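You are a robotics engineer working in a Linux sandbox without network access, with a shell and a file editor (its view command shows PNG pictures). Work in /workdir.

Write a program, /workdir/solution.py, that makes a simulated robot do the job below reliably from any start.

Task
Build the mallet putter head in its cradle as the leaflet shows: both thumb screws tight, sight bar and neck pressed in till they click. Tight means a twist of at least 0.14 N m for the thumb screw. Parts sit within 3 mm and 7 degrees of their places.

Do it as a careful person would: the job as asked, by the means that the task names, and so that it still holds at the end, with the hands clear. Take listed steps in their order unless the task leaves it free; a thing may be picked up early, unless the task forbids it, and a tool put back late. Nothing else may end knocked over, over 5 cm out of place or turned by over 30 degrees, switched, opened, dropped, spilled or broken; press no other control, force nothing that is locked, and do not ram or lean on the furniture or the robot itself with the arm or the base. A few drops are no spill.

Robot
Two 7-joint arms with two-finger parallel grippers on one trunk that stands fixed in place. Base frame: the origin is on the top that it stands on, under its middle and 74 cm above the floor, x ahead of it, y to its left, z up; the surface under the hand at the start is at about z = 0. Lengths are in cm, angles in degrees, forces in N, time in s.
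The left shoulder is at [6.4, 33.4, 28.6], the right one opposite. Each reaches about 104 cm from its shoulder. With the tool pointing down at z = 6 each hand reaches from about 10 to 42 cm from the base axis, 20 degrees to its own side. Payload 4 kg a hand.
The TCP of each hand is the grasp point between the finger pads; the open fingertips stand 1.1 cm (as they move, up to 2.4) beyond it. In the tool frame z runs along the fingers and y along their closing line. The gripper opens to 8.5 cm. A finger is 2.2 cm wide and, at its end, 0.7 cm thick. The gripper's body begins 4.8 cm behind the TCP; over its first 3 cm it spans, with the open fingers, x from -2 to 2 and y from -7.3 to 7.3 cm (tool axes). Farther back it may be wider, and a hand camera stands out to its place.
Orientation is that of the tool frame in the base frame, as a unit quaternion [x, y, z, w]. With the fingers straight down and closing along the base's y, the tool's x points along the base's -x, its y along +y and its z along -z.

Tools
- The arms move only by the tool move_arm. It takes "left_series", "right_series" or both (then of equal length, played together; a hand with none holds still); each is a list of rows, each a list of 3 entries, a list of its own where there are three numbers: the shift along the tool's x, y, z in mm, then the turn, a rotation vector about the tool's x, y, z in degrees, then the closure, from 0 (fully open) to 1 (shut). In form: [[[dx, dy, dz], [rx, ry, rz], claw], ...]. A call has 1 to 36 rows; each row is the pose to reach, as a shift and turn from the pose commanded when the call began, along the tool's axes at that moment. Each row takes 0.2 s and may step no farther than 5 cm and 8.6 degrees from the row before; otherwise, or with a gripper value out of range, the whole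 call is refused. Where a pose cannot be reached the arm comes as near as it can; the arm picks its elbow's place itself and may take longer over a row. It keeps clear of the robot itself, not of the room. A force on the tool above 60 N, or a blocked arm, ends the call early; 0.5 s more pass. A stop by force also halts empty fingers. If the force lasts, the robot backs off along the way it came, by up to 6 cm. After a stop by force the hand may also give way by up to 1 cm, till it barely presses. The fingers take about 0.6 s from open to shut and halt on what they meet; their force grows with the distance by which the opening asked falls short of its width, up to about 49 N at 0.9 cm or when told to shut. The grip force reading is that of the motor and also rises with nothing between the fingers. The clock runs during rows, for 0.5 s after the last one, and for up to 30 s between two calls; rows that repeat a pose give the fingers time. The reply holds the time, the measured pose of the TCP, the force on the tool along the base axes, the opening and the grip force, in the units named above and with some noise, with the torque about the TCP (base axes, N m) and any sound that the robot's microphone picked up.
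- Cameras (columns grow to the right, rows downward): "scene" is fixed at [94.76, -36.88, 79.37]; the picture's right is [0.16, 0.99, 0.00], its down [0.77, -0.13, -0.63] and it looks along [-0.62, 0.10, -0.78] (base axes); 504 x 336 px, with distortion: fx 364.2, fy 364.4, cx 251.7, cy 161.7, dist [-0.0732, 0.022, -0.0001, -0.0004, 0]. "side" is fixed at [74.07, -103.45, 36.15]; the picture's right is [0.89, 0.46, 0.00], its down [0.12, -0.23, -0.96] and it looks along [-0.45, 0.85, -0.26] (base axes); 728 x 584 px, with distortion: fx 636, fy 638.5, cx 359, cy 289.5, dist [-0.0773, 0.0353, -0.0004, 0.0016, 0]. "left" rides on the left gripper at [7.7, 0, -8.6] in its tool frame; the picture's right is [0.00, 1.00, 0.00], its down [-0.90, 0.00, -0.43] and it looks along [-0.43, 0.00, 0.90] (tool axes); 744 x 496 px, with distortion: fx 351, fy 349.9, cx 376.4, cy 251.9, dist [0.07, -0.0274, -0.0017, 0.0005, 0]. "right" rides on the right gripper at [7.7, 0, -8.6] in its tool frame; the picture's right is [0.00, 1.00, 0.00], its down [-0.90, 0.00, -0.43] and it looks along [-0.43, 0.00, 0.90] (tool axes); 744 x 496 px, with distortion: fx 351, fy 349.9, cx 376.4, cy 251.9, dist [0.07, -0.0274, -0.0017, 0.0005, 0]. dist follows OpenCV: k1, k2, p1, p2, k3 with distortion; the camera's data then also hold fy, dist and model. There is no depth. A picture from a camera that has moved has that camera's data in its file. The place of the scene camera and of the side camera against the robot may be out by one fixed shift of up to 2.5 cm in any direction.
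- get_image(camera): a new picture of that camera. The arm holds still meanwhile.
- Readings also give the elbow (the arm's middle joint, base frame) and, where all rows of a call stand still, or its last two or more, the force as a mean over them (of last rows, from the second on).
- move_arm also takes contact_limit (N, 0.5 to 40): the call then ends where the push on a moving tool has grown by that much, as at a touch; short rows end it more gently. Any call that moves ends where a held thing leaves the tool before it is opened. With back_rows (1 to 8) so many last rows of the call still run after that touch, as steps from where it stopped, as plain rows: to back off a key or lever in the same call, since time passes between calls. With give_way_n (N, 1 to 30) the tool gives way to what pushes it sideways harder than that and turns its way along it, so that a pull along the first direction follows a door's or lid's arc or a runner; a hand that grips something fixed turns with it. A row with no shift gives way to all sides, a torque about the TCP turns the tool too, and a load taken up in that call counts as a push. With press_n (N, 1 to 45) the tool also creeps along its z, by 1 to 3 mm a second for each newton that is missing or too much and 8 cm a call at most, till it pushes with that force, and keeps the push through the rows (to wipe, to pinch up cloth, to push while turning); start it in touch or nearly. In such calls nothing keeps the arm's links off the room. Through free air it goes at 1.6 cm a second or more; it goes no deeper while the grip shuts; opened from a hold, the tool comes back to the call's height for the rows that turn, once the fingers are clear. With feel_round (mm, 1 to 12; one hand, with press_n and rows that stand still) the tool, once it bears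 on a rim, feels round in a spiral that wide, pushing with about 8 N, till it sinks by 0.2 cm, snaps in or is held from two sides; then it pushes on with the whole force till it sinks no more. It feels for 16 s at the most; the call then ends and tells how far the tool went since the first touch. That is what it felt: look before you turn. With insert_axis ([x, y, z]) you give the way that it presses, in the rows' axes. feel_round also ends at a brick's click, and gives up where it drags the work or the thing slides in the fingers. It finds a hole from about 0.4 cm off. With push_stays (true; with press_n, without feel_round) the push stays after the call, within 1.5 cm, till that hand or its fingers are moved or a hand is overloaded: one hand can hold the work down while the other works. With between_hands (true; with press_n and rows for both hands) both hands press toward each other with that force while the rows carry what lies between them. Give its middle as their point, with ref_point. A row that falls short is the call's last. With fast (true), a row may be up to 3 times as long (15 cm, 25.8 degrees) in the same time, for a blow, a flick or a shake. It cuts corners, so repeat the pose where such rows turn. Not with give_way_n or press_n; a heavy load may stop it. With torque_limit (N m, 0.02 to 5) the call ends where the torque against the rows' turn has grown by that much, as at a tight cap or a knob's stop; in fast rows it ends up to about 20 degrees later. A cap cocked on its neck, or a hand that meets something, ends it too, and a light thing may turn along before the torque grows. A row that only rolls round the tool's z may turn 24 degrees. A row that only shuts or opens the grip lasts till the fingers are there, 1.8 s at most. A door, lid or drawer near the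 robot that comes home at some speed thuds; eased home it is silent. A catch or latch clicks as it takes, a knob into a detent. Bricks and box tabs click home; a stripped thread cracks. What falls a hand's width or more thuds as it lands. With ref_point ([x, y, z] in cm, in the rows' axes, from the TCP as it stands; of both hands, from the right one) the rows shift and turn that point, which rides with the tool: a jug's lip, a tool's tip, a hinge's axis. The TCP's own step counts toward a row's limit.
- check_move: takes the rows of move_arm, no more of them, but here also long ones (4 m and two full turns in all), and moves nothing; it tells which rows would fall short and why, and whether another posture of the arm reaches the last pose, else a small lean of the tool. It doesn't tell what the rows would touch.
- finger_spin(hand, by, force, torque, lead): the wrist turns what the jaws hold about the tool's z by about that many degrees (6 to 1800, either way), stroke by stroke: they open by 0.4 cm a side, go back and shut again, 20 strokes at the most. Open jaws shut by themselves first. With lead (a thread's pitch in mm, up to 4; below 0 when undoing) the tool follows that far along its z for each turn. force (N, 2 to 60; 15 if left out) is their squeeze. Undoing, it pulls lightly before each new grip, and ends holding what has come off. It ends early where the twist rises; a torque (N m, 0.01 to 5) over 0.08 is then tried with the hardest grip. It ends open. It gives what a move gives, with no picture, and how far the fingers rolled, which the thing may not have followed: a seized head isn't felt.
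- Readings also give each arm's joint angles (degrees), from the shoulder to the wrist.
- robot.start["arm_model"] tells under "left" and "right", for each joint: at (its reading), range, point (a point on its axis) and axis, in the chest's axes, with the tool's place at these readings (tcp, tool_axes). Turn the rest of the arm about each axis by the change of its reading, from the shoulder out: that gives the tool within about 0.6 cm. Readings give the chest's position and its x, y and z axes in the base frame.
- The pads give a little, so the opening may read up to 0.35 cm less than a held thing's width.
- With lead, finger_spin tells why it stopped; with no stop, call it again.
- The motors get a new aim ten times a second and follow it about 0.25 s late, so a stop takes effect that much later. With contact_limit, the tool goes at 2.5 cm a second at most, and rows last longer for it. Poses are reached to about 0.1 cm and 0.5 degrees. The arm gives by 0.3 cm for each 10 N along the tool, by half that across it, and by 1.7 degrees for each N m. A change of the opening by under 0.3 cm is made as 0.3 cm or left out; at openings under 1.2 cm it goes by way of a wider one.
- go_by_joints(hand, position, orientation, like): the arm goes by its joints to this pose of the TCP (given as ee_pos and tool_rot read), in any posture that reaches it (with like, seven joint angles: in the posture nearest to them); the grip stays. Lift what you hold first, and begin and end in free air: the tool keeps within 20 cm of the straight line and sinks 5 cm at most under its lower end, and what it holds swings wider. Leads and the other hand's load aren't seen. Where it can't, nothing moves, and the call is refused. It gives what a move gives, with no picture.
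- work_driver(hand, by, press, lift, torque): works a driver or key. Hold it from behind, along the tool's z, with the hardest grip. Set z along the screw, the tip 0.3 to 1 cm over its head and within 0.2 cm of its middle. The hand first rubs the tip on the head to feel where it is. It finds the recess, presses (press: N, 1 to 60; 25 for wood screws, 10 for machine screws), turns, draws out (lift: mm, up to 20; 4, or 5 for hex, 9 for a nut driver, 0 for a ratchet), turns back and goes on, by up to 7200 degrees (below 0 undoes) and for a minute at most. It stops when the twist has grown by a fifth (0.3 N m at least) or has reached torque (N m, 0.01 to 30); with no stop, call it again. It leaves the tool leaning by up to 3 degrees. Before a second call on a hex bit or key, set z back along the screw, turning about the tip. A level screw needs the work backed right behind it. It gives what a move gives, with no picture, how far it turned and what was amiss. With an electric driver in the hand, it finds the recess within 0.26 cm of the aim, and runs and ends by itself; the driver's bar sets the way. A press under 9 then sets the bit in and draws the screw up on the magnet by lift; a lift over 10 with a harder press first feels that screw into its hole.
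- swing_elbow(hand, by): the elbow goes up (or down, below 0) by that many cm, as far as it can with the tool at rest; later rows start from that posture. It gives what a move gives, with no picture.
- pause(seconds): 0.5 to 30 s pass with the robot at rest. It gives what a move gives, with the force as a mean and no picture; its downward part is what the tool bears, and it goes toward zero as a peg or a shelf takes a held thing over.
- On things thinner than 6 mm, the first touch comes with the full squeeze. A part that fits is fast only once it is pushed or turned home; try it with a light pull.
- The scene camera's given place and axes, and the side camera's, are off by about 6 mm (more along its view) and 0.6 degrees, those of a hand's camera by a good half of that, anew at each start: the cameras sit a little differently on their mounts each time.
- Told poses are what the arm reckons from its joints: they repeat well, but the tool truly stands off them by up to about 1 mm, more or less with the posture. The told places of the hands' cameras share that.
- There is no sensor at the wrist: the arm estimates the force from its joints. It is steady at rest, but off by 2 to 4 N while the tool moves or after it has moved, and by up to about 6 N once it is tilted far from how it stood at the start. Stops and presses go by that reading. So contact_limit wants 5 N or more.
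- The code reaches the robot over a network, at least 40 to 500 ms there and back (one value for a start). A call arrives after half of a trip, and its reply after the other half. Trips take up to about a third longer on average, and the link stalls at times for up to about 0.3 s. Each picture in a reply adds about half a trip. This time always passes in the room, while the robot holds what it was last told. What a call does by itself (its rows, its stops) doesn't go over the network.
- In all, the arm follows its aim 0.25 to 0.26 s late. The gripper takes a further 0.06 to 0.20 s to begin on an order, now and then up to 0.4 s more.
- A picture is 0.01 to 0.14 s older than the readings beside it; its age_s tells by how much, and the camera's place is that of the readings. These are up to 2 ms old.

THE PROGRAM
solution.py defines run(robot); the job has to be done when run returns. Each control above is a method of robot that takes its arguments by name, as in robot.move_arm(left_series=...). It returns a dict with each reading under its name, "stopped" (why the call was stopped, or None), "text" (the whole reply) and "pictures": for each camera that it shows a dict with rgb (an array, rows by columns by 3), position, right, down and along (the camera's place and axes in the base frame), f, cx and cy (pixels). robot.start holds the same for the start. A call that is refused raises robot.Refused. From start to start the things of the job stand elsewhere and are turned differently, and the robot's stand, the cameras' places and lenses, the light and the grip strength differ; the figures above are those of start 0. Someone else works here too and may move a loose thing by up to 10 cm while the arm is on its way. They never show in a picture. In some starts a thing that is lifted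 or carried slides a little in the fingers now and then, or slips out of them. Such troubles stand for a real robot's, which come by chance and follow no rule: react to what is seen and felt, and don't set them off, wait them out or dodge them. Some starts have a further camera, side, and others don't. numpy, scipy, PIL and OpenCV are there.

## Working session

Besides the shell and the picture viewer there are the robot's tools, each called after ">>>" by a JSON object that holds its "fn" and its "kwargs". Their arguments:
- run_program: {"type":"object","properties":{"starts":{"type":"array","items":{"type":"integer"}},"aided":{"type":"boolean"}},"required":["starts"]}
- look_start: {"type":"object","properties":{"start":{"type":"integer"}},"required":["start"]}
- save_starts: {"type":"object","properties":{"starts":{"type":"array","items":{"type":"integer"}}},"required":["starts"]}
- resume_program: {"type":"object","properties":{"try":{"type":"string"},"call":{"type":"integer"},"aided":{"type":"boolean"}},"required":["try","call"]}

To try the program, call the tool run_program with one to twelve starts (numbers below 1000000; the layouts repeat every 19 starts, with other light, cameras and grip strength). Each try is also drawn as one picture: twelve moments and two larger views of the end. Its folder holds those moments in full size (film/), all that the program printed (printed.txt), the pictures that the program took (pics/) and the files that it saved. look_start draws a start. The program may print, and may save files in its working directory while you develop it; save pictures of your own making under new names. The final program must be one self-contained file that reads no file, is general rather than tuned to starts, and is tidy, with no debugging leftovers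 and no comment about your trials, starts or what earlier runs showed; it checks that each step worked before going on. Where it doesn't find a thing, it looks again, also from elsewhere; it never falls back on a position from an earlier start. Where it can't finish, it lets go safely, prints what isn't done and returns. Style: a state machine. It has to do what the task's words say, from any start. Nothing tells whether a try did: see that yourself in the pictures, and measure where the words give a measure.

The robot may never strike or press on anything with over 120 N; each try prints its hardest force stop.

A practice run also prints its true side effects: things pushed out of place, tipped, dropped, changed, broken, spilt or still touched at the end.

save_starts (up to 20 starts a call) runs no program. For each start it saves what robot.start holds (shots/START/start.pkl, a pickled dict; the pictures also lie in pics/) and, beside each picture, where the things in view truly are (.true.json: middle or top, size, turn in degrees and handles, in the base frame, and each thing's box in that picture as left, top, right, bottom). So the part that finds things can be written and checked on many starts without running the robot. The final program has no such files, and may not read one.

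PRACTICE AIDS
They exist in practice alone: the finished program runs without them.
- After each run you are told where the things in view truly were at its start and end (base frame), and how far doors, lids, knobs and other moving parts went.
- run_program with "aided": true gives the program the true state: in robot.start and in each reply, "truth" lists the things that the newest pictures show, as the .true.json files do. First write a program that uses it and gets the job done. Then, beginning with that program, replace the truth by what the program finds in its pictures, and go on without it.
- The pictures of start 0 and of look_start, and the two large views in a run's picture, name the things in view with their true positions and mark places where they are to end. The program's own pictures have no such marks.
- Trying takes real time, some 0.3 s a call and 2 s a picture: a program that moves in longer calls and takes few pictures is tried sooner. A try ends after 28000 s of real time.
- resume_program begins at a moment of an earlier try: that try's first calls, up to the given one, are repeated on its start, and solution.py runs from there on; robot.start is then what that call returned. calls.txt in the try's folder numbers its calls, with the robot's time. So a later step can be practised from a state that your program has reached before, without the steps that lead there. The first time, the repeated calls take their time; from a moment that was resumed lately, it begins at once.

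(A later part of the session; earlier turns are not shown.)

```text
008_start23 sim 396 cpu 33 park [-25, -35] | body:L 0/0 c0.6 | inser:R 0/0 c0.9 | bra:R 0/0 c0.3 | bra:R 0/0 c0.0 | red:R 0/0 c0.0 | red:R 0/0 c0.0 | plate:R 5/0 c1.7 | screw:R 0/0 c0.0 | screw:L 0/0 c0.1 | bar:R 0/0 c1.2 | neck:L>(19,-5,t90) 0/0 c5.3 | neck:L>(19,-5,t90) 0/0 c5.1 | neck:L>(19,-5,t90) 0/0 c5.1 | neck:L>(19,-5,t90) 0/0 c5.1 | neck:L>(19,-5,t90) 0/0 c5.1 | neck:L>(19,-5,t90) 0/0 c5.1 | neck:L>(19,-5,t90) 0/0 c5.1 | neck:L>(19,-5,t90) 0/0 c5.1 | neck:L>(19,-5,t90) 0/0 c5.1 | neck:L>(19,-5,t90) 0/0 c5.1 | neck:L>(19,-5,t90) 0/0 c5.1 | neck:L>(19,-5,t90) 0/0 c5.1 | neck:L>(19,-5,t90) 0/0 c5.1 | neck:L>(19,-5,t90) 0/0 c5.1 | neck:L>(19,-5,t90) 0/0 c5.1 | neck:L>(19,-5,t90) 0/0 c5.1 | neck:L>(19,-5,t90) 0/0 c5.1 | neck:L>(19,-5,t90) 0/0 c5.1 | neck:L>(19,-5,t90) 0/0 c5.1 | neck:L>(19,-5,t90) 0/0 c5.1 | neck:L>(19,-5,t90) 0/0 c5.1 | neck:L>(19,-5,t90) 0/0 c5.1 | neck:L>(19,-5,t90) 0/0 c5.1 | neck:L>(19,-5,t90) 0/0 c5.1 | neck:L>(19,-5,t90) 0/0 c5.1 | neck:L>(19,-5,t90) 0/0 c5.1 | neck:L>(19,-5,t90) 0/0 c5.1 | neck:L>(19,-5,t90) 0/0 c5.1 | neck:L>(19,-5,t90) 0/0 c5.1 | neck:L>(19,-5,t90) 0/0 c5.1
neck pressed in: no grip found for the putter neck
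008_start24 sim 154 cpu 25 park [-25, -35] | body:L 0/0 c0.8 | inser:L 0/0 c1.8 | bra:R 0/0 c0.6 | bra:R 0/0 c0.4 | red:R 0/0 c0.0 | red:R 0/0 c0.0 | plate:R 4/0 c1.3 | screw:R 0/0 c0.0 | screw:R 0/0 c0.0 | bar:R 15/14 c2.1 | NOLOOK | FAIL putter neck[9.393 39.996 0.639 | yaw -132.97 tilt 90.00]
neck pressed in: no grip found for the putter neck
008_start26 sim 251 cpu 21 park [35, -35] | *bra:L>(41,-18,t0) 0/0 c0.4 | *bra:L>(39,-11,t0) 0/0 c1.0 | *red:L>(32,-14,t0) 0/0 c0.6 | body:L 0/0 c0.6 | inser:R>(23,-12,t0) 0/0 c2.7 | inser:L 0/0 c0.7 | bra:L 0/0 c0.0 | bra:L 0/0 c1.3 | red:R 0/0 c0.5 | red:R 0/0 c0.7 | plate:L 8/0 c0.7 | screw:R 27/30 c3.2 | screw:L 42/15 c3.2 | (no sight bar) | FAIL putter neck[38.080 -42.078 0.632 | yaw -118.26 tilt 90.00]
brass weight into the right front pocket: no grip found for the brass weight
008_start27 sim 341 cpu 187 park [35, -35] | body:R 0/0 c0.5 | inser:R 0/0 c1.3 | bra:R 0/0 c0.0 | FAIL brass weight[21.438 -17.644 0.903 | yaw -23.42 tilt 90.00] | red:L>(18,-6,t90) 0/0 c18.5 | red:L>(18,-6,t90) 0/0 c18.2 | red:L>(18,-6,t90) 0/0 c18.2 | red:L>(18,-6,t90) 0/0 c18.2 | red:L>(18,-6,t90) 0/0 c18.2 | red:L>(18,-6,t90) 0/0 c18.2 | red:L>(18,-6,t90) 0/0 c18.2 | red:L>(18,-6,t90) 0/0 c18.2 | red:L>(18,-6,t90) 0/0 c18.2 | red:L>(18,-6,t90) 0/0 c18.2 | red:L>(18,-6,t90) 0/0 c18.2 | red:L>(18,-6,t90) 0/0 c18.2 | red:L>(18,-6,t90) 0/0 c18.2 | red:L>(18,-6,t90) 0/0 c18.2 | red:L>(18,-6,t90) 0/0 c18.2 | red:L>(18,-6,t90) 0/0 c18.2 | red:L>(18,-6,t90) 0/0 c18.2 | red:L>(18,-6,t90) 0/0 c18.2 | red:L>(18,-6,t90) 0/0 c18.2 | red:L>(18,-6,t90) 0/0 c18.2 | red:L>(18,-6,t90) 0/0 c18.2 | red:L>(18,-6,t90) 0/0 c18.2 | red:L>(18,-6,t90) 0/0 c18.2 | red:L>(18,-6,t90) 0/0 c18.2 | red:L>(18,-6,t90) 0/0 c18.2 | red:L>(18,-6,t90) 0/0 c18.2 | red:L>(18,-6,t90) 0/0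 c18.2 | red:L>(18,-6,t90) 0/0 c18.2 | red:L>(18,-6,t90) 0/0 c18.2 | red:L>(18,-6,t90) 0/0 c18.2 | red:L>(18,-6,t90) 0/0 c18.2 | red:L>(18,-6,t90) 0/0 c18.2 | red:L>(18,-6,t90) 0/0 c18.2 | red:L>(18,-6,t90) 0/0 c18.2 | red:L>(18,-6,t90) 0/0 c18.2 | red:L>(18,-6,t90) 0/0 c18.2
crown plate on to the body: no grip found for the crown plate
sight bar pressed in: no grip found for the crown plate
sight bar pressed in: no grip found for the crown plate
008_start30 sim 403 cpu 34 park [-25, -35] | body:L 0/0 c0.9 | inser:R 0/0 c1.0 | bra:R 0/0 c0.3 | bra:R 0/0 c0.0 | red:L 0/0 c0.0 | red:L 0/0 c0.4 | FAIL crown plate[6.437 -15.179 -0.310 | yaw 145.40 tilt 0.28] | screw:L 0/0 c0.6 | screw:R 15/15 c0.9 | FAIL crown plate[6.437 -15.179 -0.310 | yaw 145.40 tilt 0.28] | neck:R>(43,-55,t90) 0/0 c4.8 | neck:R>(43,-55,t90) 0/0 c4.7 | neck:R>(43,-55,t90) 0/0 c4.7 | neck:R>(43,-55,t90) 0/0 c4.7 | neck:R>(43,-55,t90) 0/0 c4.7 | neck:R>(43,-55,t90) 0/0 c4.7 | neck:R>(43,-55,t90) 0/0 c4.7 | neck:R>(43,-55,t90) 0/0 c4.7 | neck:R>(43,-55,t90) 0/0 c4.7 | neck:R>(43,-55,t90) 0/0 c4.7 | neck:R>(43,-55,t90) 0/0 c4.7 | neck:R>(43,-55,t90) 0/0 c4.7 | neck:R>(43,-55,t90) 0/0 c4.7 | neck:R>(43,-55,t90) 0/0 c4.7 | neck:R>(43,-55,t90) 0/0 c4.7 | neck:R>(43,-55,t90) 0/0 c4.7 | neck:R>(43,-55,t90) 0/0 c4.7 | neck:R>(43,-55,t90) 0/0 c4.7 | neck:R>(43,-55,t90) 0/0 c4.7 | neck:R>(43,-55,t90) 0/0 c4.7 | neck:R>(43,-55,t90) 0/0 c4.7 | neck:R>(43,-55,t90) 0/0 c4.7 | neck:R>(43,-55,t90) 0/0 c4.7 | neck:R>(43,-55,t90) 0/0 c4.7 | neck:R>(43,-55,t90) 0/0 c4.7 | neck:R>(43,-55,t90) 0/0 c4.7 | neck:R>(43,-55,t90) 0/0 c4.7 | neck:R>(43,-55,t90) 0/0 c4.7 | neck:R>(43,-55,t90) 0/0 c4.7 | neck:R>(43,-55,t90) 0/0 c4.7
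008_start31 sim 392 cpu 38 park [35, -35] | *bra:R>(22,8,t0) 44/45 c5.8 | *bar:R>(40,-4,t0) 2/0 c1.1 | body:R 0/0 c0.8 | inser:R 15/14 c2.1 | bra:L 14/14 c1.4 | bra:L 0/0 c0.1 | red:L 0/0 c0.0 | red:L 14/14 c1.4 | plate:L 4/0 c0.6 | screw:L 2/0 c0.3 | screw:L 13/14 c0.9 | bar:L 0/0 c0.7 | neck:L>(27,-5,t90) 0/0 c5.9 | neck:L>(27,-5,t90) 0/0 c5.7 | neck:L>(27,-5,t90) 0/0 c5.7 | neck:L>(27,-5,t90) 0/0 c5.7 | neck:L>(27,-5,t90) 0/0 c5.7 | neck:L>(27,-5,t90) 0/0 c5.7 | neck:L>(27,-5,t90) 0/0 c5.7 | neck:L>(27,-5,t90) 0/0 c5.7 | neck:L>(27,-5,t90) 0/0 c5.7 | neck:L>(27,-5,t90) 0/0 c5.7 | neck:L>(27,-5,t90) 0/0 c5.7 | neck:L>(27,-5,t90) 0/0 c5.7 | neck:L>(27,-5,t90) 0/0 c5.7 | neck:L>(27,-5,t90) 0/0 c5.7 | neck:L>(27,-5,t90) 0/0 c5.7 | neck:L>(27,-5,t90) 0/0 c5.7 | neck:L>(27,-5,t90) 0/0 c5.7 | neck:L>(27,-5,t90) 0/0 c5.7 | neck:L>(27,-5,t90) 0/0 c5.7 | neck:L>(27,-5,t90) 0/0 c5.7 | neck:L>(27,-5,t90) 0/0 c5.7 | neck:L>(27,-5,t90) 0/0 c5.7 | neck:L>(27,-5,t90) 0/0 c5.7 | neck:L>(27,-5,t90) 0/0 c5.7 | neck:L>(27,-5,t90) 0/0 c5.7 | neck:L>(27,-5,t90) 0/0 c5.7 | neck:L>(27,-5,t90) 0/0 c5.7 | neck:L>(27,-5,t90) 0/0 c5.7
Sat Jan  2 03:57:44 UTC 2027
```

```bash
cd /workdir && ls && wc -l src/*.py dev/*.py && cat build.sh && cat src/00_head.py src/10_geometry.py src/15_hand.py
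```

```text
build.sh
dev
pics
runs
shots
solution.py
src
start0
tmp
    18 src/00_head.py
   216 src/10_geometry.py
    71 src/15_hand.py
   181 src/20_models.py
   250 src/30_view.py
   310 src/40_find.py
   211 src/50_arm.py
    59 src/55_scene.py
   221 src/60_plan.py
   412 src/70_job.py
    45 dev/col.py
    16 dev/d1.py
    12 dev/d2.py
     9 dev/d3.py
   124 dev/dv.py
    19 dev/e1.py
    19 dev/e2.py
    30 dev/e3.py
    27 dev/e4.py
    60 dev/hook.py
    32 dev/kin0.py
    15 dev/m2.py
    13 dev/m3.py
    19 dev/m4.py
    32 dev/m5.py
    23 dev/m6.py
     9 dev/m7.py
    22 dev/m8.py
    42 dev/m_all.py
    19 dev/m_body.py
    16 dev/mont.py
     5 dev/p1.py
    31 dev/p2.py
     5 dev/pk2png.py
    16 dev/q1.py
    19 dev/q2.py
    27 dev/rect.py
    13 dev/sv.py
    11 dev/t1.py
     5 dev/t2.py
    12 dev/tab.py
    41 dev/x2.py
    41 dev/xlib.py
  2778 total
#!/bin/bash
# ./build.sh            final program; ./build.sh dev [extra files]  with logging hook
cd /workdir
if [ "$1" = dev ]; then shift; cat src/*.py "$@" dev/hook.py > solution.py; else cat src/*.py > solution.py; fi
python3 -m py_compile solution.py && wc -l solution.py; rm -rf __pycache__
"""Builds the mallet putter head in its cradle.

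Lengths are in cm, angles in degrees, forces in N.  A pose is a 4 x 4 matrix.  The frames of the
cradle and of all parts have x along the putter's face, y towards its back and z up, with z = 0
at the underside.

Every thing is known as a solid model.  It is found in the pictures of the hand cameras by its
colours and then measured by its edges.  Grips and ways are planned against these models, and a
state machine works through the steps of the leaflet, checking each before it goes on.
"""
import functools
import itertools

import cv2
import numpy as np
from scipy.optimize import linprog
from scipy.spatial.transform import Rotation


# ------------------------------------------------------------------------------------------------
# Poses and solids
# ------------------------------------------------------------------------------------------------

UP = np.array([0.0, 0.0, 1.0])


def unit(v):
    v = np.asarray(v, float)
    return v / np.maximum(np.linalg.norm(v, axis=-1, keepdims=True), 1e-9)


def cross(a, b):
    return a[..., [1, 2, 0]] * b[..., [2, 0, 1]] - a[..., [2, 0, 1]] * b[..., [1, 2, 0]]


def pose_of(rotation, place):
    pose = np.eye(4)
    pose[:3, :3], pose[:3, 3] = rotation, place
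    return pose


def shift(x=0.0, y=0.0, z=0.0):
    return pose_of(np.eye(3), (x, y, z))


def turn(x=0.0, y=0.0, z=0.0):
    return pose_of(cv2.Rodrigues(np.radians([x, y, z]))[0], (0, 0, 0))


def inverse(pose):
    return pose_of(pose[:3, :3].T, -pose[:3, :3].T @ pose[:3, 3])


def apply(pose, points):
    return np.asarray(points, float) @ pose[:3, :3].T + pose[:3, 3]


def rotation_vector(rotation):
    skew = rotation[[2, 0, 1], [1, 2, 0]] - rotation[[1, 2, 0], [2, 0, 1]]
    sine, cosine = np.linalg.norm(skew) / 2, (np.trace(rotation) - 1) / 2
    if cosine < -0.99:
        return Rotation.from_matrix(rotation).as_rotvec(degrees=True)
    return np.degrees(np.arctan2(sine, cosine)) * skew / max(2 * sine, 1e-12)


def difference(a, b):
    """Distance and angle between two poses."""
    return (np.linalg.norm(a[:3, 3] - b[:3, 3]),
            np.linalg.norm(rotation_vector(a[:3, :3].T @ b[:3, :3])))


def between(a, b, share):
    rotation = a @ turn(*share * rotation_vector(a[:3, :3].T @ b[:3, :3]))
    return pose_of(rotation[:3, :3], a[:3, 3] + share * (b[:3, 3] - a[:3, 3]))


def mean_pose(poses):
    poses = np.array(poses)
    return pose_of(Rotation.from_matrix(poses[:, :3, :3]).mean().as_matrix(), poses[:, :3, 3].mean(0))


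def angle_between(a, b):
    return np.degrees(np.arccos(np.clip(unit(a) @ unit(b), -1, 1)))


def tilt_of(pose):
    return angle_between(pose[:3, 2], UP)


def yaw_of(pose):
    return np.degrees(np.arctan2(pose[1, 0], pose[0, 0]))


def flat(x, y, z, yaw):
    return shift(x, y, z) @ turn(z=yaw)


def swung(pose, axis, target):
    """The pose, turned the shortest way about its origin till that axis of it lies along target."""
    normal = cross(pose[:3, axis], unit(target))
    rotation = turn(*unit(normal) * angle_between(pose[:3, axis], target))
    return pose_of(rotation[:3, :3] @ pose[:3, :3], pose[:3, 3])


def circle(radius, x=0.0, y=0.0, sides=28):
    angles = np.arange(sides) * 2 * np.pi / sides
    return radius * 1.003 * np.c_[np.cos(angles), np.sin(angles)] + (x, y)


def rectangle(x0, x1, y0, y1, radius=0.0):
    arc = np.radians([11, 34, 56, 79] if radius else [45])
    centres = ((x1 - radius, y1 - radius), (x0 + radius, y1 - radius),
               (x0 + radius, y0 + radius), (x1 - radius, y0 + radius))
    return np.vstack([centre + 1.018 * radius * np.c_[np.cos(arc + k * np.pi / 2),
                                                      np.sin(arc + k * np.pi / 2)]
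                      for k, centre in enumerate(np.array(centres))])


def dee(half, front, waist, back, power):
    """A straight front, straight sides up to the waist, and a superellipse for the back."""
    angles = np.linspace(0, np.pi, 27)
    x, y = np.cos(angles), np.sin(angles)
    radius = (np.abs(x) ** power + np.abs(y) ** power) ** (-1 / power)
    curve = np.c_[half * radius * x, waist + (back - waist) * radius * y]
    return np.vstack([[half, front], curve, [-half, front]])


class Prism:
    """A convex outline (anticlockwise), drawn out from low to high along the z of a frame."""

    def __init__(self, outline, low, high, frame=np.eye(4)):
        self.outline, self.low, self.high, self.frame = np.array(outline, float), low, high, frame
        sides = unit(np.roll(self.outline, -1, 0) - self.outline)
        self.outward = np.c_[sides[:, 1], -sides[:, 0], np.zeros(len(sides))]
        self.normals = np.vstack([self.outward, -UP, UP]) @ frame[:3, :3].T
        self.offsets = (np.r_[(self.outward[:, :2] * self.outline).sum(1), -low, high]
                        + self.normals @ frame[:3, 3])
        self.corners = apply(frame, [(x, y, z) for z in (low, high) for x, y in self.outline])

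    def distance(self, points, faces=slice(None)):
        """Signed, and never more than the true distance."""
        return (points @ self.normals[faces].T - self.offsets[faces]).max(-1)

    def span(self, points, rays):
        """Where rays from the points enter and leave."""
        rate = rays @ self.normals.T
        rate[np.abs(rate) < 1e-9] = 1e-9
        steps = (self.offsets - points @ self.normals.T) / rate
        return np.where(rate < 0, steps, -np.inf).max(1), np.where(rate > 0, steps, np.inf).min(1)

    def edge_samples(self, step):
        """Points on all edges, each with its tangent and the normals of the two faces there."""
        ends = np.vstack([self.outline, self.outline[:1]])
        run = np.r_[0, np.cumsum(np.linalg.norm(np.diff(ends, axis=0), axis=1))]
        count = max(int(run[-1] / step), 12)
        along = (np.arange(count) + 0.5) * run[-1] / count
        ring = np.c_[np.interp(along, run, ends[:, 0]), np.interp(along, run, ends[:, 1])]
        outward = self.outward[np.searchsorted(run, along) - 1]
        rows = [np.c_[ring, np.full(count, z), cross(UP, outward), outward, np.tile(face, (count, 1))]
                for z, face in ((self.low, -UP), (self.high, UP))]
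        count = max(int((self.high - self.low) / step), 2)
        for z in self.low + (np.arange(count) + 0.5) * (self.high - self.low) / count:
            rows.append(np.c_[self.outline, np.tile([z, 0, 0, 1], (len(self.outline), 1)),
                              self.outward, np.roll(self.outward, 1, 0)])
        samples = np.vstack(rows).reshape(-1, 4, 3) @ self.frame[:3, :3].T
        samples[:, 0] += self.frame[:3, 3]
        return samples


def box(x0, x1, y0, y1, z0, z1, radius=0.0, frame=np.eye(4)):
    return Prism(rectangle(x0, x1, y0, y1, radius), z0, z1, frame)


def rod(radius, z0, z1, x=0.0, y=0.0, frame=np.eye(4)):
    return Prism(circle(radius, x, y), z0, z1, frame)


class Solid:
    """Prisms put together, with others cut out of them from above; from z = 0, right through."""

    def __init__(self, add, cut=(), step=0.25):
        self.add, self.cut, self.step = list(add), list(cut), step
        self.corners = np.vstack([prism.corners for prism in self.add])
        self.centre = (self.corners.min(0) + self.corners.max(0)) / 2
        self.radius = np.linalg.norm(self.corners - self.centre, axis=1).max()
        self._edges = None

    def distance(self, points):
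        distance = np.min([prism.distance(points) for prism in self.add], axis=0)
        for prism in self.cut:
            distance = np.maximum(distance, -prism.distance(points, slice(-1 if prism.low else -2)))
        return distance

    def edges(self):
        """Samples of the edges that are left in the solid, and which of them are creases."""
        if self._edges is None:
            samples = np.vstack([prism.edge_samples(self.step) for prism in self.add + self.cut])
            point, tangent, first, second = samples.transpose(1, 0, 2)
            crease = (first * second).sum(1) < 0.8
            across = cross(tangent, first)
            inside = sum(self.distance(point + 0.01 * a * first + 0.01 * b * across) < 0
                         for a in (-1, 1) for b in (-1, 1))
            rim = unit(first + second) * 0.01
            skin = (self.distance(point + rim) > 0) & (self.distance(point - rim) < 0)
            keep = np.where(crease, inside % 2 == 1, skin)
            self._edges = samples[keep], crease[keep]
        return self._edges

    def hit(self, points, rays):
        """How far rays go from the points till they are in the solid (inf if they miss it)."""
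        adds = [prism.span(points, rays) for prism in self.add]
        cuts = [prism.span(points, rays) for prism in self.cut]
        steps = np.array([enter for enter, _ in adds] + [leave for _, leave in cuts])
        steps = np.clip(steps, 0, 1e6) + 0.02
        solid = np.any([(steps > enter) & (steps < leave) for enter, leave in adds], axis=0)
        for enter, leave in cuts:
            solid &= (steps < enter - 0.01) | (steps > leave)
        return np.where(solid, steps - 0.02, np.inf).min(0)

    def hides(self, points, eye):
        rays = eye - points
        lengths = np.linalg.norm(rays, axis=1)
        rays = rays / lengths[:, None]
        return self.hit(points + 0.05 * rays, rays) < lengths

    def visible_edges(self, eye):
        """Points and tangents of the creases and outlines that show from the eye."""
        samples, crease = self.edges()
        point, tangent, first, second = samples.transpose(1, 0, 2)
        outline = ((eye - point) * first).sum(1) * ((eye - point) * second).sum(1) < 0
        point, tangent = point[crease | outline], tangent[crease | outline]
        seen = ~self.hides(point, eye)
        return point[seen], tangent[seen]



# ------------------------------------------------------------------------------------------------
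# The hand, in the tool frame
# ------------------------------------------------------------------------------------------------

FULL_OPENING = 8.5
WRIST = 31.0
DOWN = turn(y=180)
MOUNT = pose_of(np.array([[0, -0.9021, -0.4315], [1, 0, 0], [0, -0.4315, 0.9021]]), (7.66, 0, -8.63))
HAND_BALLS = np.array([(0, 0, -8.8, 4.1), (0, 0, -12, 4.2), (0, 0, -16, 4.3), (0, 0, -20, 4.5),
                       (0, 0, -24, 4.5), (0, 0, -28, 4.8), (0, 0, -WRIST, 5.2),
                       (0, 2.6, -6.8, 2.2), (0, -2.6, -6.8, 2.2), (0, 0, -6.8, 2.2),
                       (-4.3, 0, -9.7, 2.3), (-4.3, 0, -11.4, 2.3), (8.2, 0, -10.2, 2.6),
                       (5.6, 3, -15.7, 2.6), (5.6, -3, -15.7, 2.6), (5.6, 0, -15.7, 2.6)])


def tip_reach(opening):
    """How far the fingertips stand beyond the TCP."""
    return np.sqrt(5.75 ** 2 - (opening / 2 - 0.55) ** 2) - 3.3


def lean_of(tools):
    """How far tools lean from straight down."""
    return np.degrees(np.arccos(np.clip(-tools[..., 2, 2], -1, 1)))


def finger_prisms(opening):
    """Pad, its backing, knuckle, inner and outer link of both fingers."""
    y, z = opening / 2, tip_reach(opening)
    outlines = (([(y, z - 3.75), (y + 0.7, z - 3.75), (y + 0.7, z), (y, z)], 1.1),
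                ([(y + 0.7, z - 3.8), (y + 1.4, z - 3.8), (y + 1.35, z - 0.65), (y + 0.7, z - 0.6)], 0.8),
                ([(y + 0.1, z - 5.4), (y + 3.2, z - 5.6), (y + 3.1, z - 4.4), (y + 1.4, z - 3.7),
                  (y + 0.1, z - 3.7)], 1.4),
                ([(0.6, -7.6), (1.6, -8.4), (y + 1.3, z - 4.9), (y + 0.1, z - 4.1)], 1.95),
                ([(0.4 * y + 3.4, z - 10.6), (0.4 * y + 5.4, z - 10.6), (y + 3.2, z - 5.0),
                  (y + 1.9, z - 5.0)], 1.4))
    return [Prism(outline, -half, half, turn(z=side) @ turn(y=90) @ turn(z=90))
            for side in (0, 180) for outline, half in outlines]


def open_pads():
    """The pads of the open hand as its camera sees them: rubber on a plate, with round corners."""
    y, z = FULL_OPENING / 2, tip_reach(FULL_OPENING)
    outline = np.vstack([[(1.1, 3.73 - z), (-1.1, 3.73 - z)], rectangle(-1.1, 1.1, -z, 3, 0.51)[8:]])
    return Solid([Prism(outline, y + inner, y + outer, turn(z=side) @ turn(x=-90))
                  for side in (0, 180) for inner, outer in ((0, 0.105), (0.125, 0.655))])


PADS = open_pads()


@functools.lru_cache(maxsize=None)
def hand_balls(opening):
    """Balls (x, y, z, radius) that cover the hand; mere points near the fingertips."""
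    y, z = opening / 2, tip_reach(opening)
    balls = [(x, y + out, z - back, 0) for x in np.linspace(-1.1, 1.1, 5)
             for out, back in ((0, 0), (0.7, 0), (0, 0.7), (0, 1.5), (0, 2.6), (0, 3.7))]
    balls += [(x, y + 0.7, z - back, 0) for x in (-1.1, 1.1) for back in (0.7, 1.5, 2.6)]
    balls += [(x, y + 1.35, z - back, 0) for x in (-0.75, 0, 0.75) for back in (0.65, 1.5, 2.6)]
    balls += [(x, y + out, z - 4.8, 1.0) for x in (-0.8, 0.8) for out in (1.0, 2.3)]
    balls += [(0, y + 2.2, z - 6.3, 1.5), (0, 0.6 * y + 3.5, z - 8.6, 1.7)]
    balls = np.array(balls)
    return np.vstack([HAND_BALLS, balls, balls * (1, -1, 1, 1)])


def carried(poses, balls):
    """The balls as they lie at each of the poses."""
    poses = np.asarray(poses).reshape(-1, 4, 4)
    centres = balls[:, :3] @ poses[:, :3, :3].transpose(0, 2, 1) + poses[:, None, :3, 3]
    return np.concatenate([centres, np.broadcast_to(balls[:, 3:], centres.shape[:2] + (1,))], -1)
```

```bash
cd /workdir && cat src/20_models.py
```

```text
# ------------------------------------------------------------------------------------------------
# The things of the job
# ------------------------------------------------------------------------------------------------

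class Pinch:
    """Where the pads may meet a part.  point: the middle between the two patches that they may
    touch; patch: half its width and height; azimuth: the turn of the closing line from the
    part's y; width: that of the part there."""

    def __init__(self, point, patch, azimuth, width, cost=0.0):
        self.frame, self.patch = shift(*point) @ turn(z=azimuth), patch
        self.width, self.cost = width, cost


class Kind:
    """A sort of thing.  colour: of the faces that point up.  rests: how it can lie on a flat top,
    the usual way first; it may be put down in the first few (stands).  spins: the turns that
    leave it looking the same.  sink: how deep the fingers set it into its seat."""

    def __init__(self, name, solid, colour, rests=(np.eye(4),), spins=(0,), pinches=(), sink=0.0,
                 stands=1):
        self.name, self.solid, self.colour = name, solid, colour
        self.pinches, self.sink, self.stands = pinches, sink, stands
        self.spins = np.array([turn(z=spin) for spin in spins])
        self.round = len(spins) > 4
        self.rests = []
        for rest in rests:
            corners, centre = apply(rest, solid.corners), apply(rest, solid.centre)
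            self.rests.append(shift(-centre[0], -centre[1], -corners[:, 2].min()) @ rest)
        points = solid.edges()[0][:, 0]
        points = points[np.unique(np.round(points / 0.6), axis=0, return_index=True)[1]]
        self.balls = np.c_[points, np.zeros(len(points))]
        self.size = np.ptp(apply(self.rests[0], solid.corners), axis=0)

    def yaws(self, rest, step):
        """The turns worth telling apart when it lies like this."""
        if abs(rest[2, 2]) < 0.99:
            return range(0, 360, step)
        return [0] if self.round else range(0, 360 // len(self.spins), step)

    def alike(self, pose, model):
        """Of the poses that look like the pose, the one that is turned most like the model."""
        if self.round:
            turned = swung(model, 2, pose[:3, 2])
            return pose_of(turned[:3, :3], pose[:3, 3])
        return min(pose @ self.spins, key=lambda other: difference(other, model)[1])

    def mismatch(self, pose, model):
        """Distance and angle between two poses, as far as they show."""
        middle = shift(*self.solid.centre)
        return difference(self.alike(pose, model) @ middle, model @ middle)


FRONT_POCKETS = ((-4.1, -1.8), (4.1, -1.8))
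REAR_POCKETS = ((-3.1, 2.8), (3.1, 2.8))
SCREW_HOLES = ((-3.3, 0.5), (3.3, 0.5))
SOCKET = (4.0, -3.7)
BLOCK_SOCKET = (4.5, 3.9)
BLOCK_SLOT = (-5.0, 4.05)
BLOCK_HOLES = ((-6.0, -4.15), (-1.0, -4.15))
ALL_ROUND = range(0, 360, 15)


def keyed_square(half, x=0.0, y=0.0):
    return np.array([(1, -1), (1, 1), (-0.35, 1), (-1, 0.35), (-1, -1)]) * half + (x, y)


def weight_kind(name, colour):
    return Kind(name, Solid([rod(0.9, 0, 1.35), rod(0.61, 1.35, 2.15)], step=0.18), colour,
                (np.eye(4), turn(y=90), turn(y=180)), ALL_ROUND,
                [Pinch((0, 0, 1.8), (0.05, 0.35), 0, 1.22), Pinch((0, 0, 0.9), (0.05, 0.45), 0, 1.8)],
                sink=1.4, stands=2)


CRADLE = Kind("cradle", Solid(
    [box(-7.19, 7.19, -6.68, 6.68, 0, 1.6, 0.8), box(-9.33, 9.33, -1.66, 0.67, 0, 0.45)]
    + [rod(0.46, 0.45, 0.7, x, -0.45) for x in (-8.43, 8.43)],
    [Prism(dee(5.7, -5.2, -1.3, 5.2, 2.8), 0.8, 1.6)]), "black")

LEAFLET = Kind("leaflet", Solid(
    [Prism([(-9.65, 0), (9.65, 0), (4.2, 26.5)], -21, 21, turn(y=90) @ turn(z=90))], step=1.0), "white")

BLOCK = Kind("parts block", Solid(
    [box(-9.5, 9.5, -6.5, 6.5, 0, 1.4, 0.3)],
    [box(-0.57, 0.57, -0.57, 0.57, 0.2, 1.4, frame=shift(*BLOCK_SOCKET)),
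     box(-2.78, 2.78, -0.29, 0.29, 0.2, 1.4, frame=shift(*BLOCK_SLOT))]
    + [rod(0.33, 0.2, 1.4, *place) for place in BLOCK_HOLES]), "wood")

REST = Kind("crown rest", Solid(
    [box(-6.2, 6.2, 3.1, 4.1, 0, 1), box(-6.2, 6.2, -4.1, -3.1, 0, 1), box(-0.5, 0.5, -3.5, 3.5, 0, 0.6)]),
    "wood", spins=(0, 180))

BODY = Kind("mallet body", Solid(
    [Prism(dee(5.6, -4.42, -1.3, 5.1, 2.8), 0, 1.8), box(-5.6, 5.6, -5.1, -4.42, 0, 2.6, 0.2)],
    [box(-2.77, 2.77, -4.95, -4.39, 0.4, 2.6), box(-2.42, 2.42, -5.1, -4.95, 0.4, 2.6),
     box(-2.3, 2.3, -6, -3.5, 1.82, 3),
     box(-1.2, 1.2, -1.9, 2.7, 0.4, 1.8, 0.3), Prism(keyed_square(0.55, *SOCKET), 0.4, 1.8)]
    + [rod(0.95, 0.4, 1.8, *place) for place in FRONT_POCKETS + REAR_POCKETS]
    + [rod(0.325, 0.5, 1.8, *place) for place in SCREW_HOLES]), "steel",
    pinches=[Pinch((x, -0.2, 1.2), (1, 0.6), 90, 4.4) for x in (-3.4, 3.4)], sink=0.8)

CROWN = Kind("crown plate", Solid(
    [Prism(dee(5.6, -4.32, -1.3, 5.08, 2.8), 0, 0.8)],
    [box(-1.51, 1.51, -2.21, 3.01, 0, 0.8, 0.15), box(3.41, 4.6, -4.4, -3.1, 0, 0.8)]
    + [rod(0.75, 0, 0.8, *place) for place in FRONT_POCKETS + REAR_POCKETS]
    + [rod(0.38, 0, 0.8, *place) for place in SCREW_HOLES]), "blue",
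    pinches=[Pinch((x, -0.5, 0.45), (1, 0.35), 90, 4.09) for x in (-3.555, 3.555)]
    + [Pinch((0, 4.045, 0.45), (1, 0.35), 0, 2.07, 1.0)])

INSERT = Kind("face insert", Solid([box(-2.7, 2.7, -0.24, 0.24, 0, 2.2)], step=0.18), "white",
              (np.eye(4), turn(x=90)), (0, 180),
              [Pinch((0, 0, 1.8), (1, 0.4), 0, 0.48), Pinch((0, 0, 1.7), (0.24, 0.3), 90, 5.4, 1.0)],
              sink=1.4)

BRASS = weight_kind("brass weight", "brass")

RED = weight_kind("red weight", "red")

SCREW = Kind("thumb screw", Solid([rod(0.3, 0, 1.1), rod(0.99, 1.1, 2.05)], step=0.18), "steel",
             (np.eye(4), turn(y=90), turn(y=180), turn(y=57.5)), ALL_ROUND,
             [Pinch((0, 0, 1.68), (0.05, 0.37), 0, 2.0)], sink=0.8, stands=2)

BAR = Kind("sight bar", Solid([box(-1.45, 1.45, -2.55, 2.55, 0, 1, 0.1)],
                              [box(-0.1, 0.1, -2.42, 2.42, 0.97, 1)], step=0.18), "white",
           (np.eye(4), turn(y=90), turn(y=180)), (0, 180),
           [Pinch((0, 0, 0.6), (1, 0.4), 90, 2.9), Pinch((0, 0, 0.6), (1, 0.4), 0, 5.1)],
           sink=0.4, stands=2)

NECK = Kind("putter neck", Solid(
    [Prism(keyed_square(0.5), 0, 1.8), box(-0.64, 0.64, -0.64, 0.64, 1.8, 4.8),
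     box(-0.64, 0.64, -2.03, 0.64, 4.28, 5.25),
     rod(0.62, 0, 3.0, frame=shift(0, -1.38, 5.15) @ turn(y=18))], step=0.18), "steel",
    (turn(y=-90), turn(x=-90), turn(y=78)),
    pinches=[Pinch((0, -0.7, 4.7), (0.64, 0.55), 0, 2.68), Pinch((0, 0, 4.5), (0.6, 0.7), 90, 1.28, 1.0)],
    sink=1.8)

STOCK = {CRADLE: 1, BLOCK: 1, BODY: 1, CROWN: 1, REST: 1, BRASS: 2, RED: 2, BAR: 1, NECK: 1, SCREW: 2,
         INSERT: 1}
CARRIERS = [CRADLE, BLOCK, BODY, CROWN, REST]
LIKELY, SURE = 0.42, 0.66
FIRM = (0.5, 0.5, 0.02, 0.02, 0.02, 12)
LOOSE = (0.5, 0.5, 0.5, 8, 8, 12)

POLE = Solid([rod(4.9, 0, 8), box(-12, 7.5, -3.3, 3.3, 7.5, 11.5),
              rod(2.4, 0, 120, frame=shift(0.5, 0, 10) @ turn(y=-16))])


class Thing:
    """edges, colour: how well these agreed with the pictures.  scale: their pixels to the cm.
    spread: how freely it was fitted, FIRM where it lies flat on something and LOOSE otherwise."""

    def __init__(self, kind, pose):
        self.kind, self.pose = kind, pose
        self.edges = self.colour = self.scale = 0.0
        self.spread = FIRM
        self.seated = self.held = False

    def adopt(self, reading):
        self.pose, self.spread = reading.pose, reading.spread
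        self.edges, self.colour, self.scale = reading.edges, reading.colour, reading.scale

    @property
    def centre(self):
        return apply(self.pose, self.kind.solid.centre)

    @property
    def score(self):
        return np.sqrt(self.edges * max(self.colour, 0.0))

    @property
    def merit(self):
        """The score, less a doubt about unusual ways of lying that are seen from afar."""
        usual = angle_between(self.pose[2, :3], self.kind.rests[0][2, :3]) < 35
        return self.score - (0.0 if usual else 0.6 / max(self.scale, 1))

    def overlaps(self, other, margin=-0.2):
        return any(a.kind.solid.distance(apply(inverse(a.pose), points)).min() < margin
                   for a, b in ((self, other), (other, self))
                   for points in [np.vstack([b.centre, apply(b.pose, b.kind.balls[:, :3])])])
```

```bash
cd /workdir && cat src/30_view.py
```

```text
# ------------------------------------------------------------------------------------------------
# Pictures, and measuring by edges
# ------------------------------------------------------------------------------------------------

HUES = (("green", 0, 0), ("grey", 0.13, 0.14), ("grey", 0.18, 0.07), ("grey", 0.08, 0.2),
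        ("tan", 0.34, -0.15), ("tan", 0.27, -0.06), ("yellow", 0.35, -0.68), ("yellow", 0.25, -0.45),
        ("yellow", 0.12, -0.3), ("red", 0.65, 0.05), ("red", 1.2, 0.05), ("blue", -0.15, 0.58),
        ("blue", 0, 0.38))
COLOURS = {"mat": (["green"], -9, 9), "black": (["grey"], -9, 0.2), "steel": (["grey"], -9, 9),
           "white": (["grey"], 0, 9), "wood": (["tan"], -9, 9), "brass": (["yellow", "tan"], -9, 9),
           "red": (["red"], -9, 9), "blue": (["blue"], -9, 9), "print": (["grey", "blue"], -9, 9)}
GLOBE = unit([way for way in itertools.product((-1, 0, 1), repeat=3) if any(way)])


def sample(image, pixels):
    pixels = np.asarray(pixels, np.float32)
    count = pixels.size // 2
    grid = np.zeros((count // 1024 + 1, 1024, 2), np.float32)
    grid.reshape(-1, 2)[:count] = pixels.reshape(-1, 2)
    values = cv2.remap(image, grid, None, cv2.INTER_LINEAR, borderMode=cv2.BORDER_REPLICATE)
    return values.reshape((-1,) + image.shape[2:])[:count].reshape(pixels.shape[:-1] + image.shape[2:])


class Lens:
    """Where a hand's camera is told to sit on the tool, and how it truly sits off that."""

    def __init__(self):
        self.mount, self.error = MOUNT, np.eye(4)


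class View:
    """A picture of a hand's camera, the tool's pose as read before it, and balls round the arms."""

    def __init__(self, picture, lens, reading, opening, blinds):
        self.rgb, self.lens = np.asarray(picture["rgb"]), lens
        self.reading, self.opening, self.blinds = reading, opening, blinds
        axes = np.array([picture["right"], picture["down"], picture["along"]], float).T
        self.told = pose_of(Rotation.from_matrix(axes).as_matrix(), picture["position"])
        self.focal = np.array([picture["f"], picture.get("fy", picture["f"])], float)
        self.middle = np.array([picture["cx"], picture["cy"]], float)
        self.distortion = np.array(picture.get("dist", np.zeros(5)), float)
        self.image = cv2.GaussianBlur(self.rgb.astype(np.float32), (0, 0), 0.7)

    def clear(self):
        """The pixels that the robot does not hide."""
        hidden = np.ones(self.rgb.shape[:2], np.uint8)
        hidden[2:-14, 2:-2] = 0
        for prism in finger_prisms(self.opening):
            self.paint(hidden, apply(self.tool, prism.corners))
        for prism in POLE.add:
            self.paint(hidden, prism.corners)
        for ball in self.blinds:
            self.paint(hidden, ball[:3] + ball[3] * GLOBE)
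        return cv2.dilate(hidden, np.ones((7, 7), np.uint8)) == 0

    def colours(self):
        """The name of each pixel's hue, and the log of its brightness, judged against the mat."""
        logs = np.log(cv2.GaussianBlur(self.image, (0, 0), 0.7) + 6)
        red, blue, light = logs[..., 0] - logs[..., 1], logs[..., 2] - logs[..., 1], logs[..., 1]
        green = self.clear & (red < -0.05) & (blue < 0) & (red + blue < -0.25)
        if green.sum() > 500:
            red, blue, light = (plane - np.median(plane[green]) for plane in (red, blue, light))
        else:
            red, blue, light = red + 0.14, blue + 0.2, light - np.median(light)
        nearest = np.argmin([(red - r) ** 2 + (blue - b) ** 2 for _, r, b in HUES], axis=0)
        return nearest.astype(np.uint8), light

    def coloured(self, colour):
        hues, darkest, lightest = COLOURS[colour]
        nearest, light = self.colours
        return np.array([name in hues for name, _, _ in HUES])[nearest] & (light > darkest) & (light < lightest)

    @property
    def tool(self):
        return self.told @ inverse(self.lens.mount)

    @property
    def pose(self):
        return self.told @ self.lens.error

    @property
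    def eye(self):
        return self.pose[:3, 3]

    def project(self, points):
        local = apply(inverse(self.pose), points)
        plane = np.clip(local[..., :2] / np.maximum(local[..., 2:], 0.5), -1.5, 1.5)
        x, y = plane[..., 0], plane[..., 1]
        square = np.minimum(x * x + y * y, 2.2)
        k1, k2, p1, p2, k3 = self.distortion
        gain = 1 + square * (k1 + square * (k2 + square * k3))
        bent = np.stack([x * gain + 2 * p1 * x * y + p2 * (square + 2 * x * x),
                         y * gain + p1 * (square + 2 * y * y) + 2 * p2 * x * y], -1)
        return np.where(local[..., 2:] > 0.5, bent * self.focal + self.middle, -1000.0)

    def rays(self, pixels):
        plane = (np.asarray(pixels, float).reshape(-1, 1, 2) - self.middle) / self.focal
        plane = cv2.undistortPoints(plane, np.eye(3), self.distortion)[:, 0]
        return unit(np.c_[plane, np.ones(len(plane))] @ self.pose[:3, :3].T)

    def on_plane(self, pixels, height):
        rays = self.rays(pixels)
        return self.eye + rays * ((height - self.eye[2]) / np.minimum(rays[:, 2], -0.05))[:, None]

    def scale(self, point):
        """Pixels to the cm at a point."""
        return self.focal[0] / max(apply(inverse(self.pose), point)[2], 1.0)

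    def shows(self, pixels):
        column, row = np.moveaxis(np.rint(pixels).astype(int), -1, 0)
        rows, columns = self.clear.shape
        return self.clear[np.clip(row, 0, rows - 1), np.clip(column, 0, columns - 1)]

    def paint(self, mask, corners, value=1):
        """Fills in the picture of a convex body."""
        corners = corners[apply(inverse(self.pose), corners)[:, 2] > 0.5]
        if len(corners) > 16:
            pixels = self.project(corners)
        elif len(corners) > 2:
            shares = np.linspace(0, 1, 5)[:, None, None, None]
            pixels = self.project(shares * corners + (1 - shares) * corners[:, None]).reshape(-1, 2)
        else:
            return
        hull = cv2.convexHull(np.rint(pixels * 16).astype(np.int32))
        cv2.fillConvexPoly(mask, hull, value, shift=4)

    def silhouette(self, solid, pose):
        mask = np.zeros(self.rgb.shape[:2], np.uint8)
        for prism in solid.add:
            self.paint(mask, apply(pose, prism.corners))
        return mask

    def model_edges(self, solid, pose, others=()):
        """The edges that should show: points of the solid, their pixels, and normals there."""
        points, tangents = solid.visible_edges(apply(inverse(pose), self.eye))
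        world = apply(pose, points)
        pixels = self.project(world)
        along = self.project(world + 0.02 * tangents @ pose[:3, :3].T) - pixels
        seen = pixels[:, 1] < len(self.rgb) - 4 if solid is PADS else self.shows(pixels)
        seen &= np.linalg.norm(along, axis=1) > 0.05
        for other in others:
            if seen.any():
                back = inverse(other.pose)
                seen[seen] = ~other.kind.solid.hides(apply(back, world[seen]), apply(back, self.eye))
        along = unit(along[seen])
        return points[seen], pixels[seen], np.c_[along[:, 1], -along[:, 0]]

    def find_edges(self, pixels, normals, reach):
        """The offset to the likeliest edge along each normal, and the strength of that edge."""
        steps = np.arange(-reach - 1.5, reach + 1.51, 0.5)
        line = pixels[:, None] + steps[:, None] * normals[:, None]
        along = normals[:, None, ::-1] * (-1.2, 1.2)
        profile = sum(sample(self.image, line + side * along) for side in (-1, 0, 1)) / 3
        change = profile[:, 2:] - profile[:, :-2]
        grey = change.mean(-1, keepdims=True)
        slope = np.linalg.norm(grey + 2.5 * (change - grey), axis=-1)
        slope /= np.sqrt(profile[:, 1:-1].mean((1, 2))[:, None] / 100 + 0.15)
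        left, middle, right = slope[:, :-2], slope[:, 1:-1], slope[:, 2:]
        offsets = steps[2:-2]
        merit = np.where((middle >= left) & (middle > right), middle / (middle + 25), 0)
        best = np.argmax(merit * np.exp(-0.7 * (offsets / reach) ** 2), axis=1)
        rows = np.arange(len(pixels))
        left, middle, right = left[rows, best], middle[rows, best], right[rows, best]
        fine = 0.25 * (right - left) / np.maximum(2 * middle - left - right, 1e-6)
        return offsets[best] + np.clip(fine, -0.25, 0.25), np.where(merit[rows, best] > 0, middle, 0)


def edge_trust(strength):
    return np.clip((strength - 3) / 12, 0, 1)


def fit_edges(things, views, spread, reaches, others=(), axes=np.eye(3), lens=None):
    """Moves the things as one body till their edges lie on those of the pictures, and gives the
    share of the edges that then agree.

    spread: how far they may be off along and about the axes.  reaches: how far (pixels) edges are
    sought in each round.  others: things that may hide them.  With a lens, its error is found as
    well, from the things and from the pads of the open hand.
    """
    stiffness = 1 / np.r_[spread, [0.4] * 3 + [0.5] * 3 if lens else [1e-6] * 6] ** 2
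    moved = np.zeros(12)
    for reach in reaches:
        found = []
        for view, thing in itertools.product(views, things + [None] * bool(lens)):
            points, pixels, normals = view.model_edges(PADS, view.tool) if thing is None else view.model_edges(
                thing.kind.solid, thing.pose, [other for other in (*things, *others) if other is not thing])
            if len(points) > 3:
                offsets, strength = view.find_edges(pixels, normals, reach)
                found.append((view, thing, points, pixels + offsets[:, None] * normals, normals,
                              edge_trust(strength)))
        if not found:
            return 0.0
        trust = np.concatenate([entry[-1] for entry in found])
        for width in (0.6 * reach, 0.4 * reach, 0.25 * reach):
            centre = things[0].centre if things else np.zeros(3)
            rows, gaps = [], []
            for view, thing, points, targets, normals, _ in found:
                world, camera = apply(thing.pose if thing else view.tool, points), view.pose
                local = apply(inverse(camera), world)
                slope = normals * view.focal / local[:, 2:]
                slope = np.c_[slope, -(slope * local[:, :2]).sum(1) / local[:, 2]]
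                push = slope @ camera[:3, :3].T * bool(thing)
                rows.append(np.c_[push @ axes, np.radians(cross(world - centre, push)) @ axes,
                                  -slope, -np.radians(cross(local, slope))])
                gaps.append(((targets - view.project(world)) * normals).sum(1))
            rows, gaps = np.vstack(rows), np.concatenate(gaps)
            weights = trust / (1 + (gaps / width) ** 2) ** 2 / (2 * width) ** 2
            step = np.linalg.solve(rows.T @ (rows * weights[:, None]) + np.diag(stiffness),
                                   rows.T @ (weights * gaps) - stiffness * moved)
            moved += step
            motion = shift(*centre + axes @ step[:3]) @ turn(*axes @ step[3:6]) @ shift(*-centre)
            for thing in things:
                thing.pose = motion @ thing.pose
            if lens:
                lens.error = lens.error @ shift(*step[6:9]) @ turn(*step[9:])
    return float(np.mean(trust / (1 + gaps ** 4)))


def reaches_for(error, scale):
    """Rounds of an edge fit that may start so many cm off, at so many pixels to the cm."""
    return np.r_[np.geomspace(max(error * scale, 3), 2, 4), 2]


def climb(rate, low, high, scatter):
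    """The numbers between low and high that rate best, by a random search that narrows down."""
    generator = np.random.default_rng(0)
    guesses = generator.uniform(low, high, (6000, len(low)))
    for share in (1.0, 0.5, 0.25):
        best = guesses[np.argsort(-rate(guesses))[:60]]
        guesses = np.repeat(best, 25, 0) + share * generator.normal(0, scatter, (1500, len(low)))
    return guesses[np.argmax(rate(guesses))]


def calibrate_by_pads(views):
    """Finds the error of a lens from where it shows the pads of the open hand."""
    view, lens = views[0], views[0].lens
    lens.mount, lens.error = mean_pose([inverse(each.reading) @ each.told for each in views]), np.eye(4)
    grey = cv2.GaussianBlur(np.log(np.mean([each.image for each in views], (0, 3)) + 6), (0, 0), 1.5)
    slopes = np.dstack(np.gradient(grey)[::-1])
    points, _, normals = view.model_edges(PADS, view.tool)

    def rate(offsets):
        pixels = view.project(apply(view.tool, points) - (offsets @ view.told[:3, :3].T)[:, None])
        return np.sqrt(np.abs((sample(slopes, pixels) * normals).sum(-1))).sum(-1)

    lens.error = shift(*climb(rate, (-1, -1, -1.5), (1, 1, 1.5), (0.06, 0.06, 0.12)))
    fit_edges([], views, [1] * 6, (5, 3, 2, 2), lens=lens)
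```

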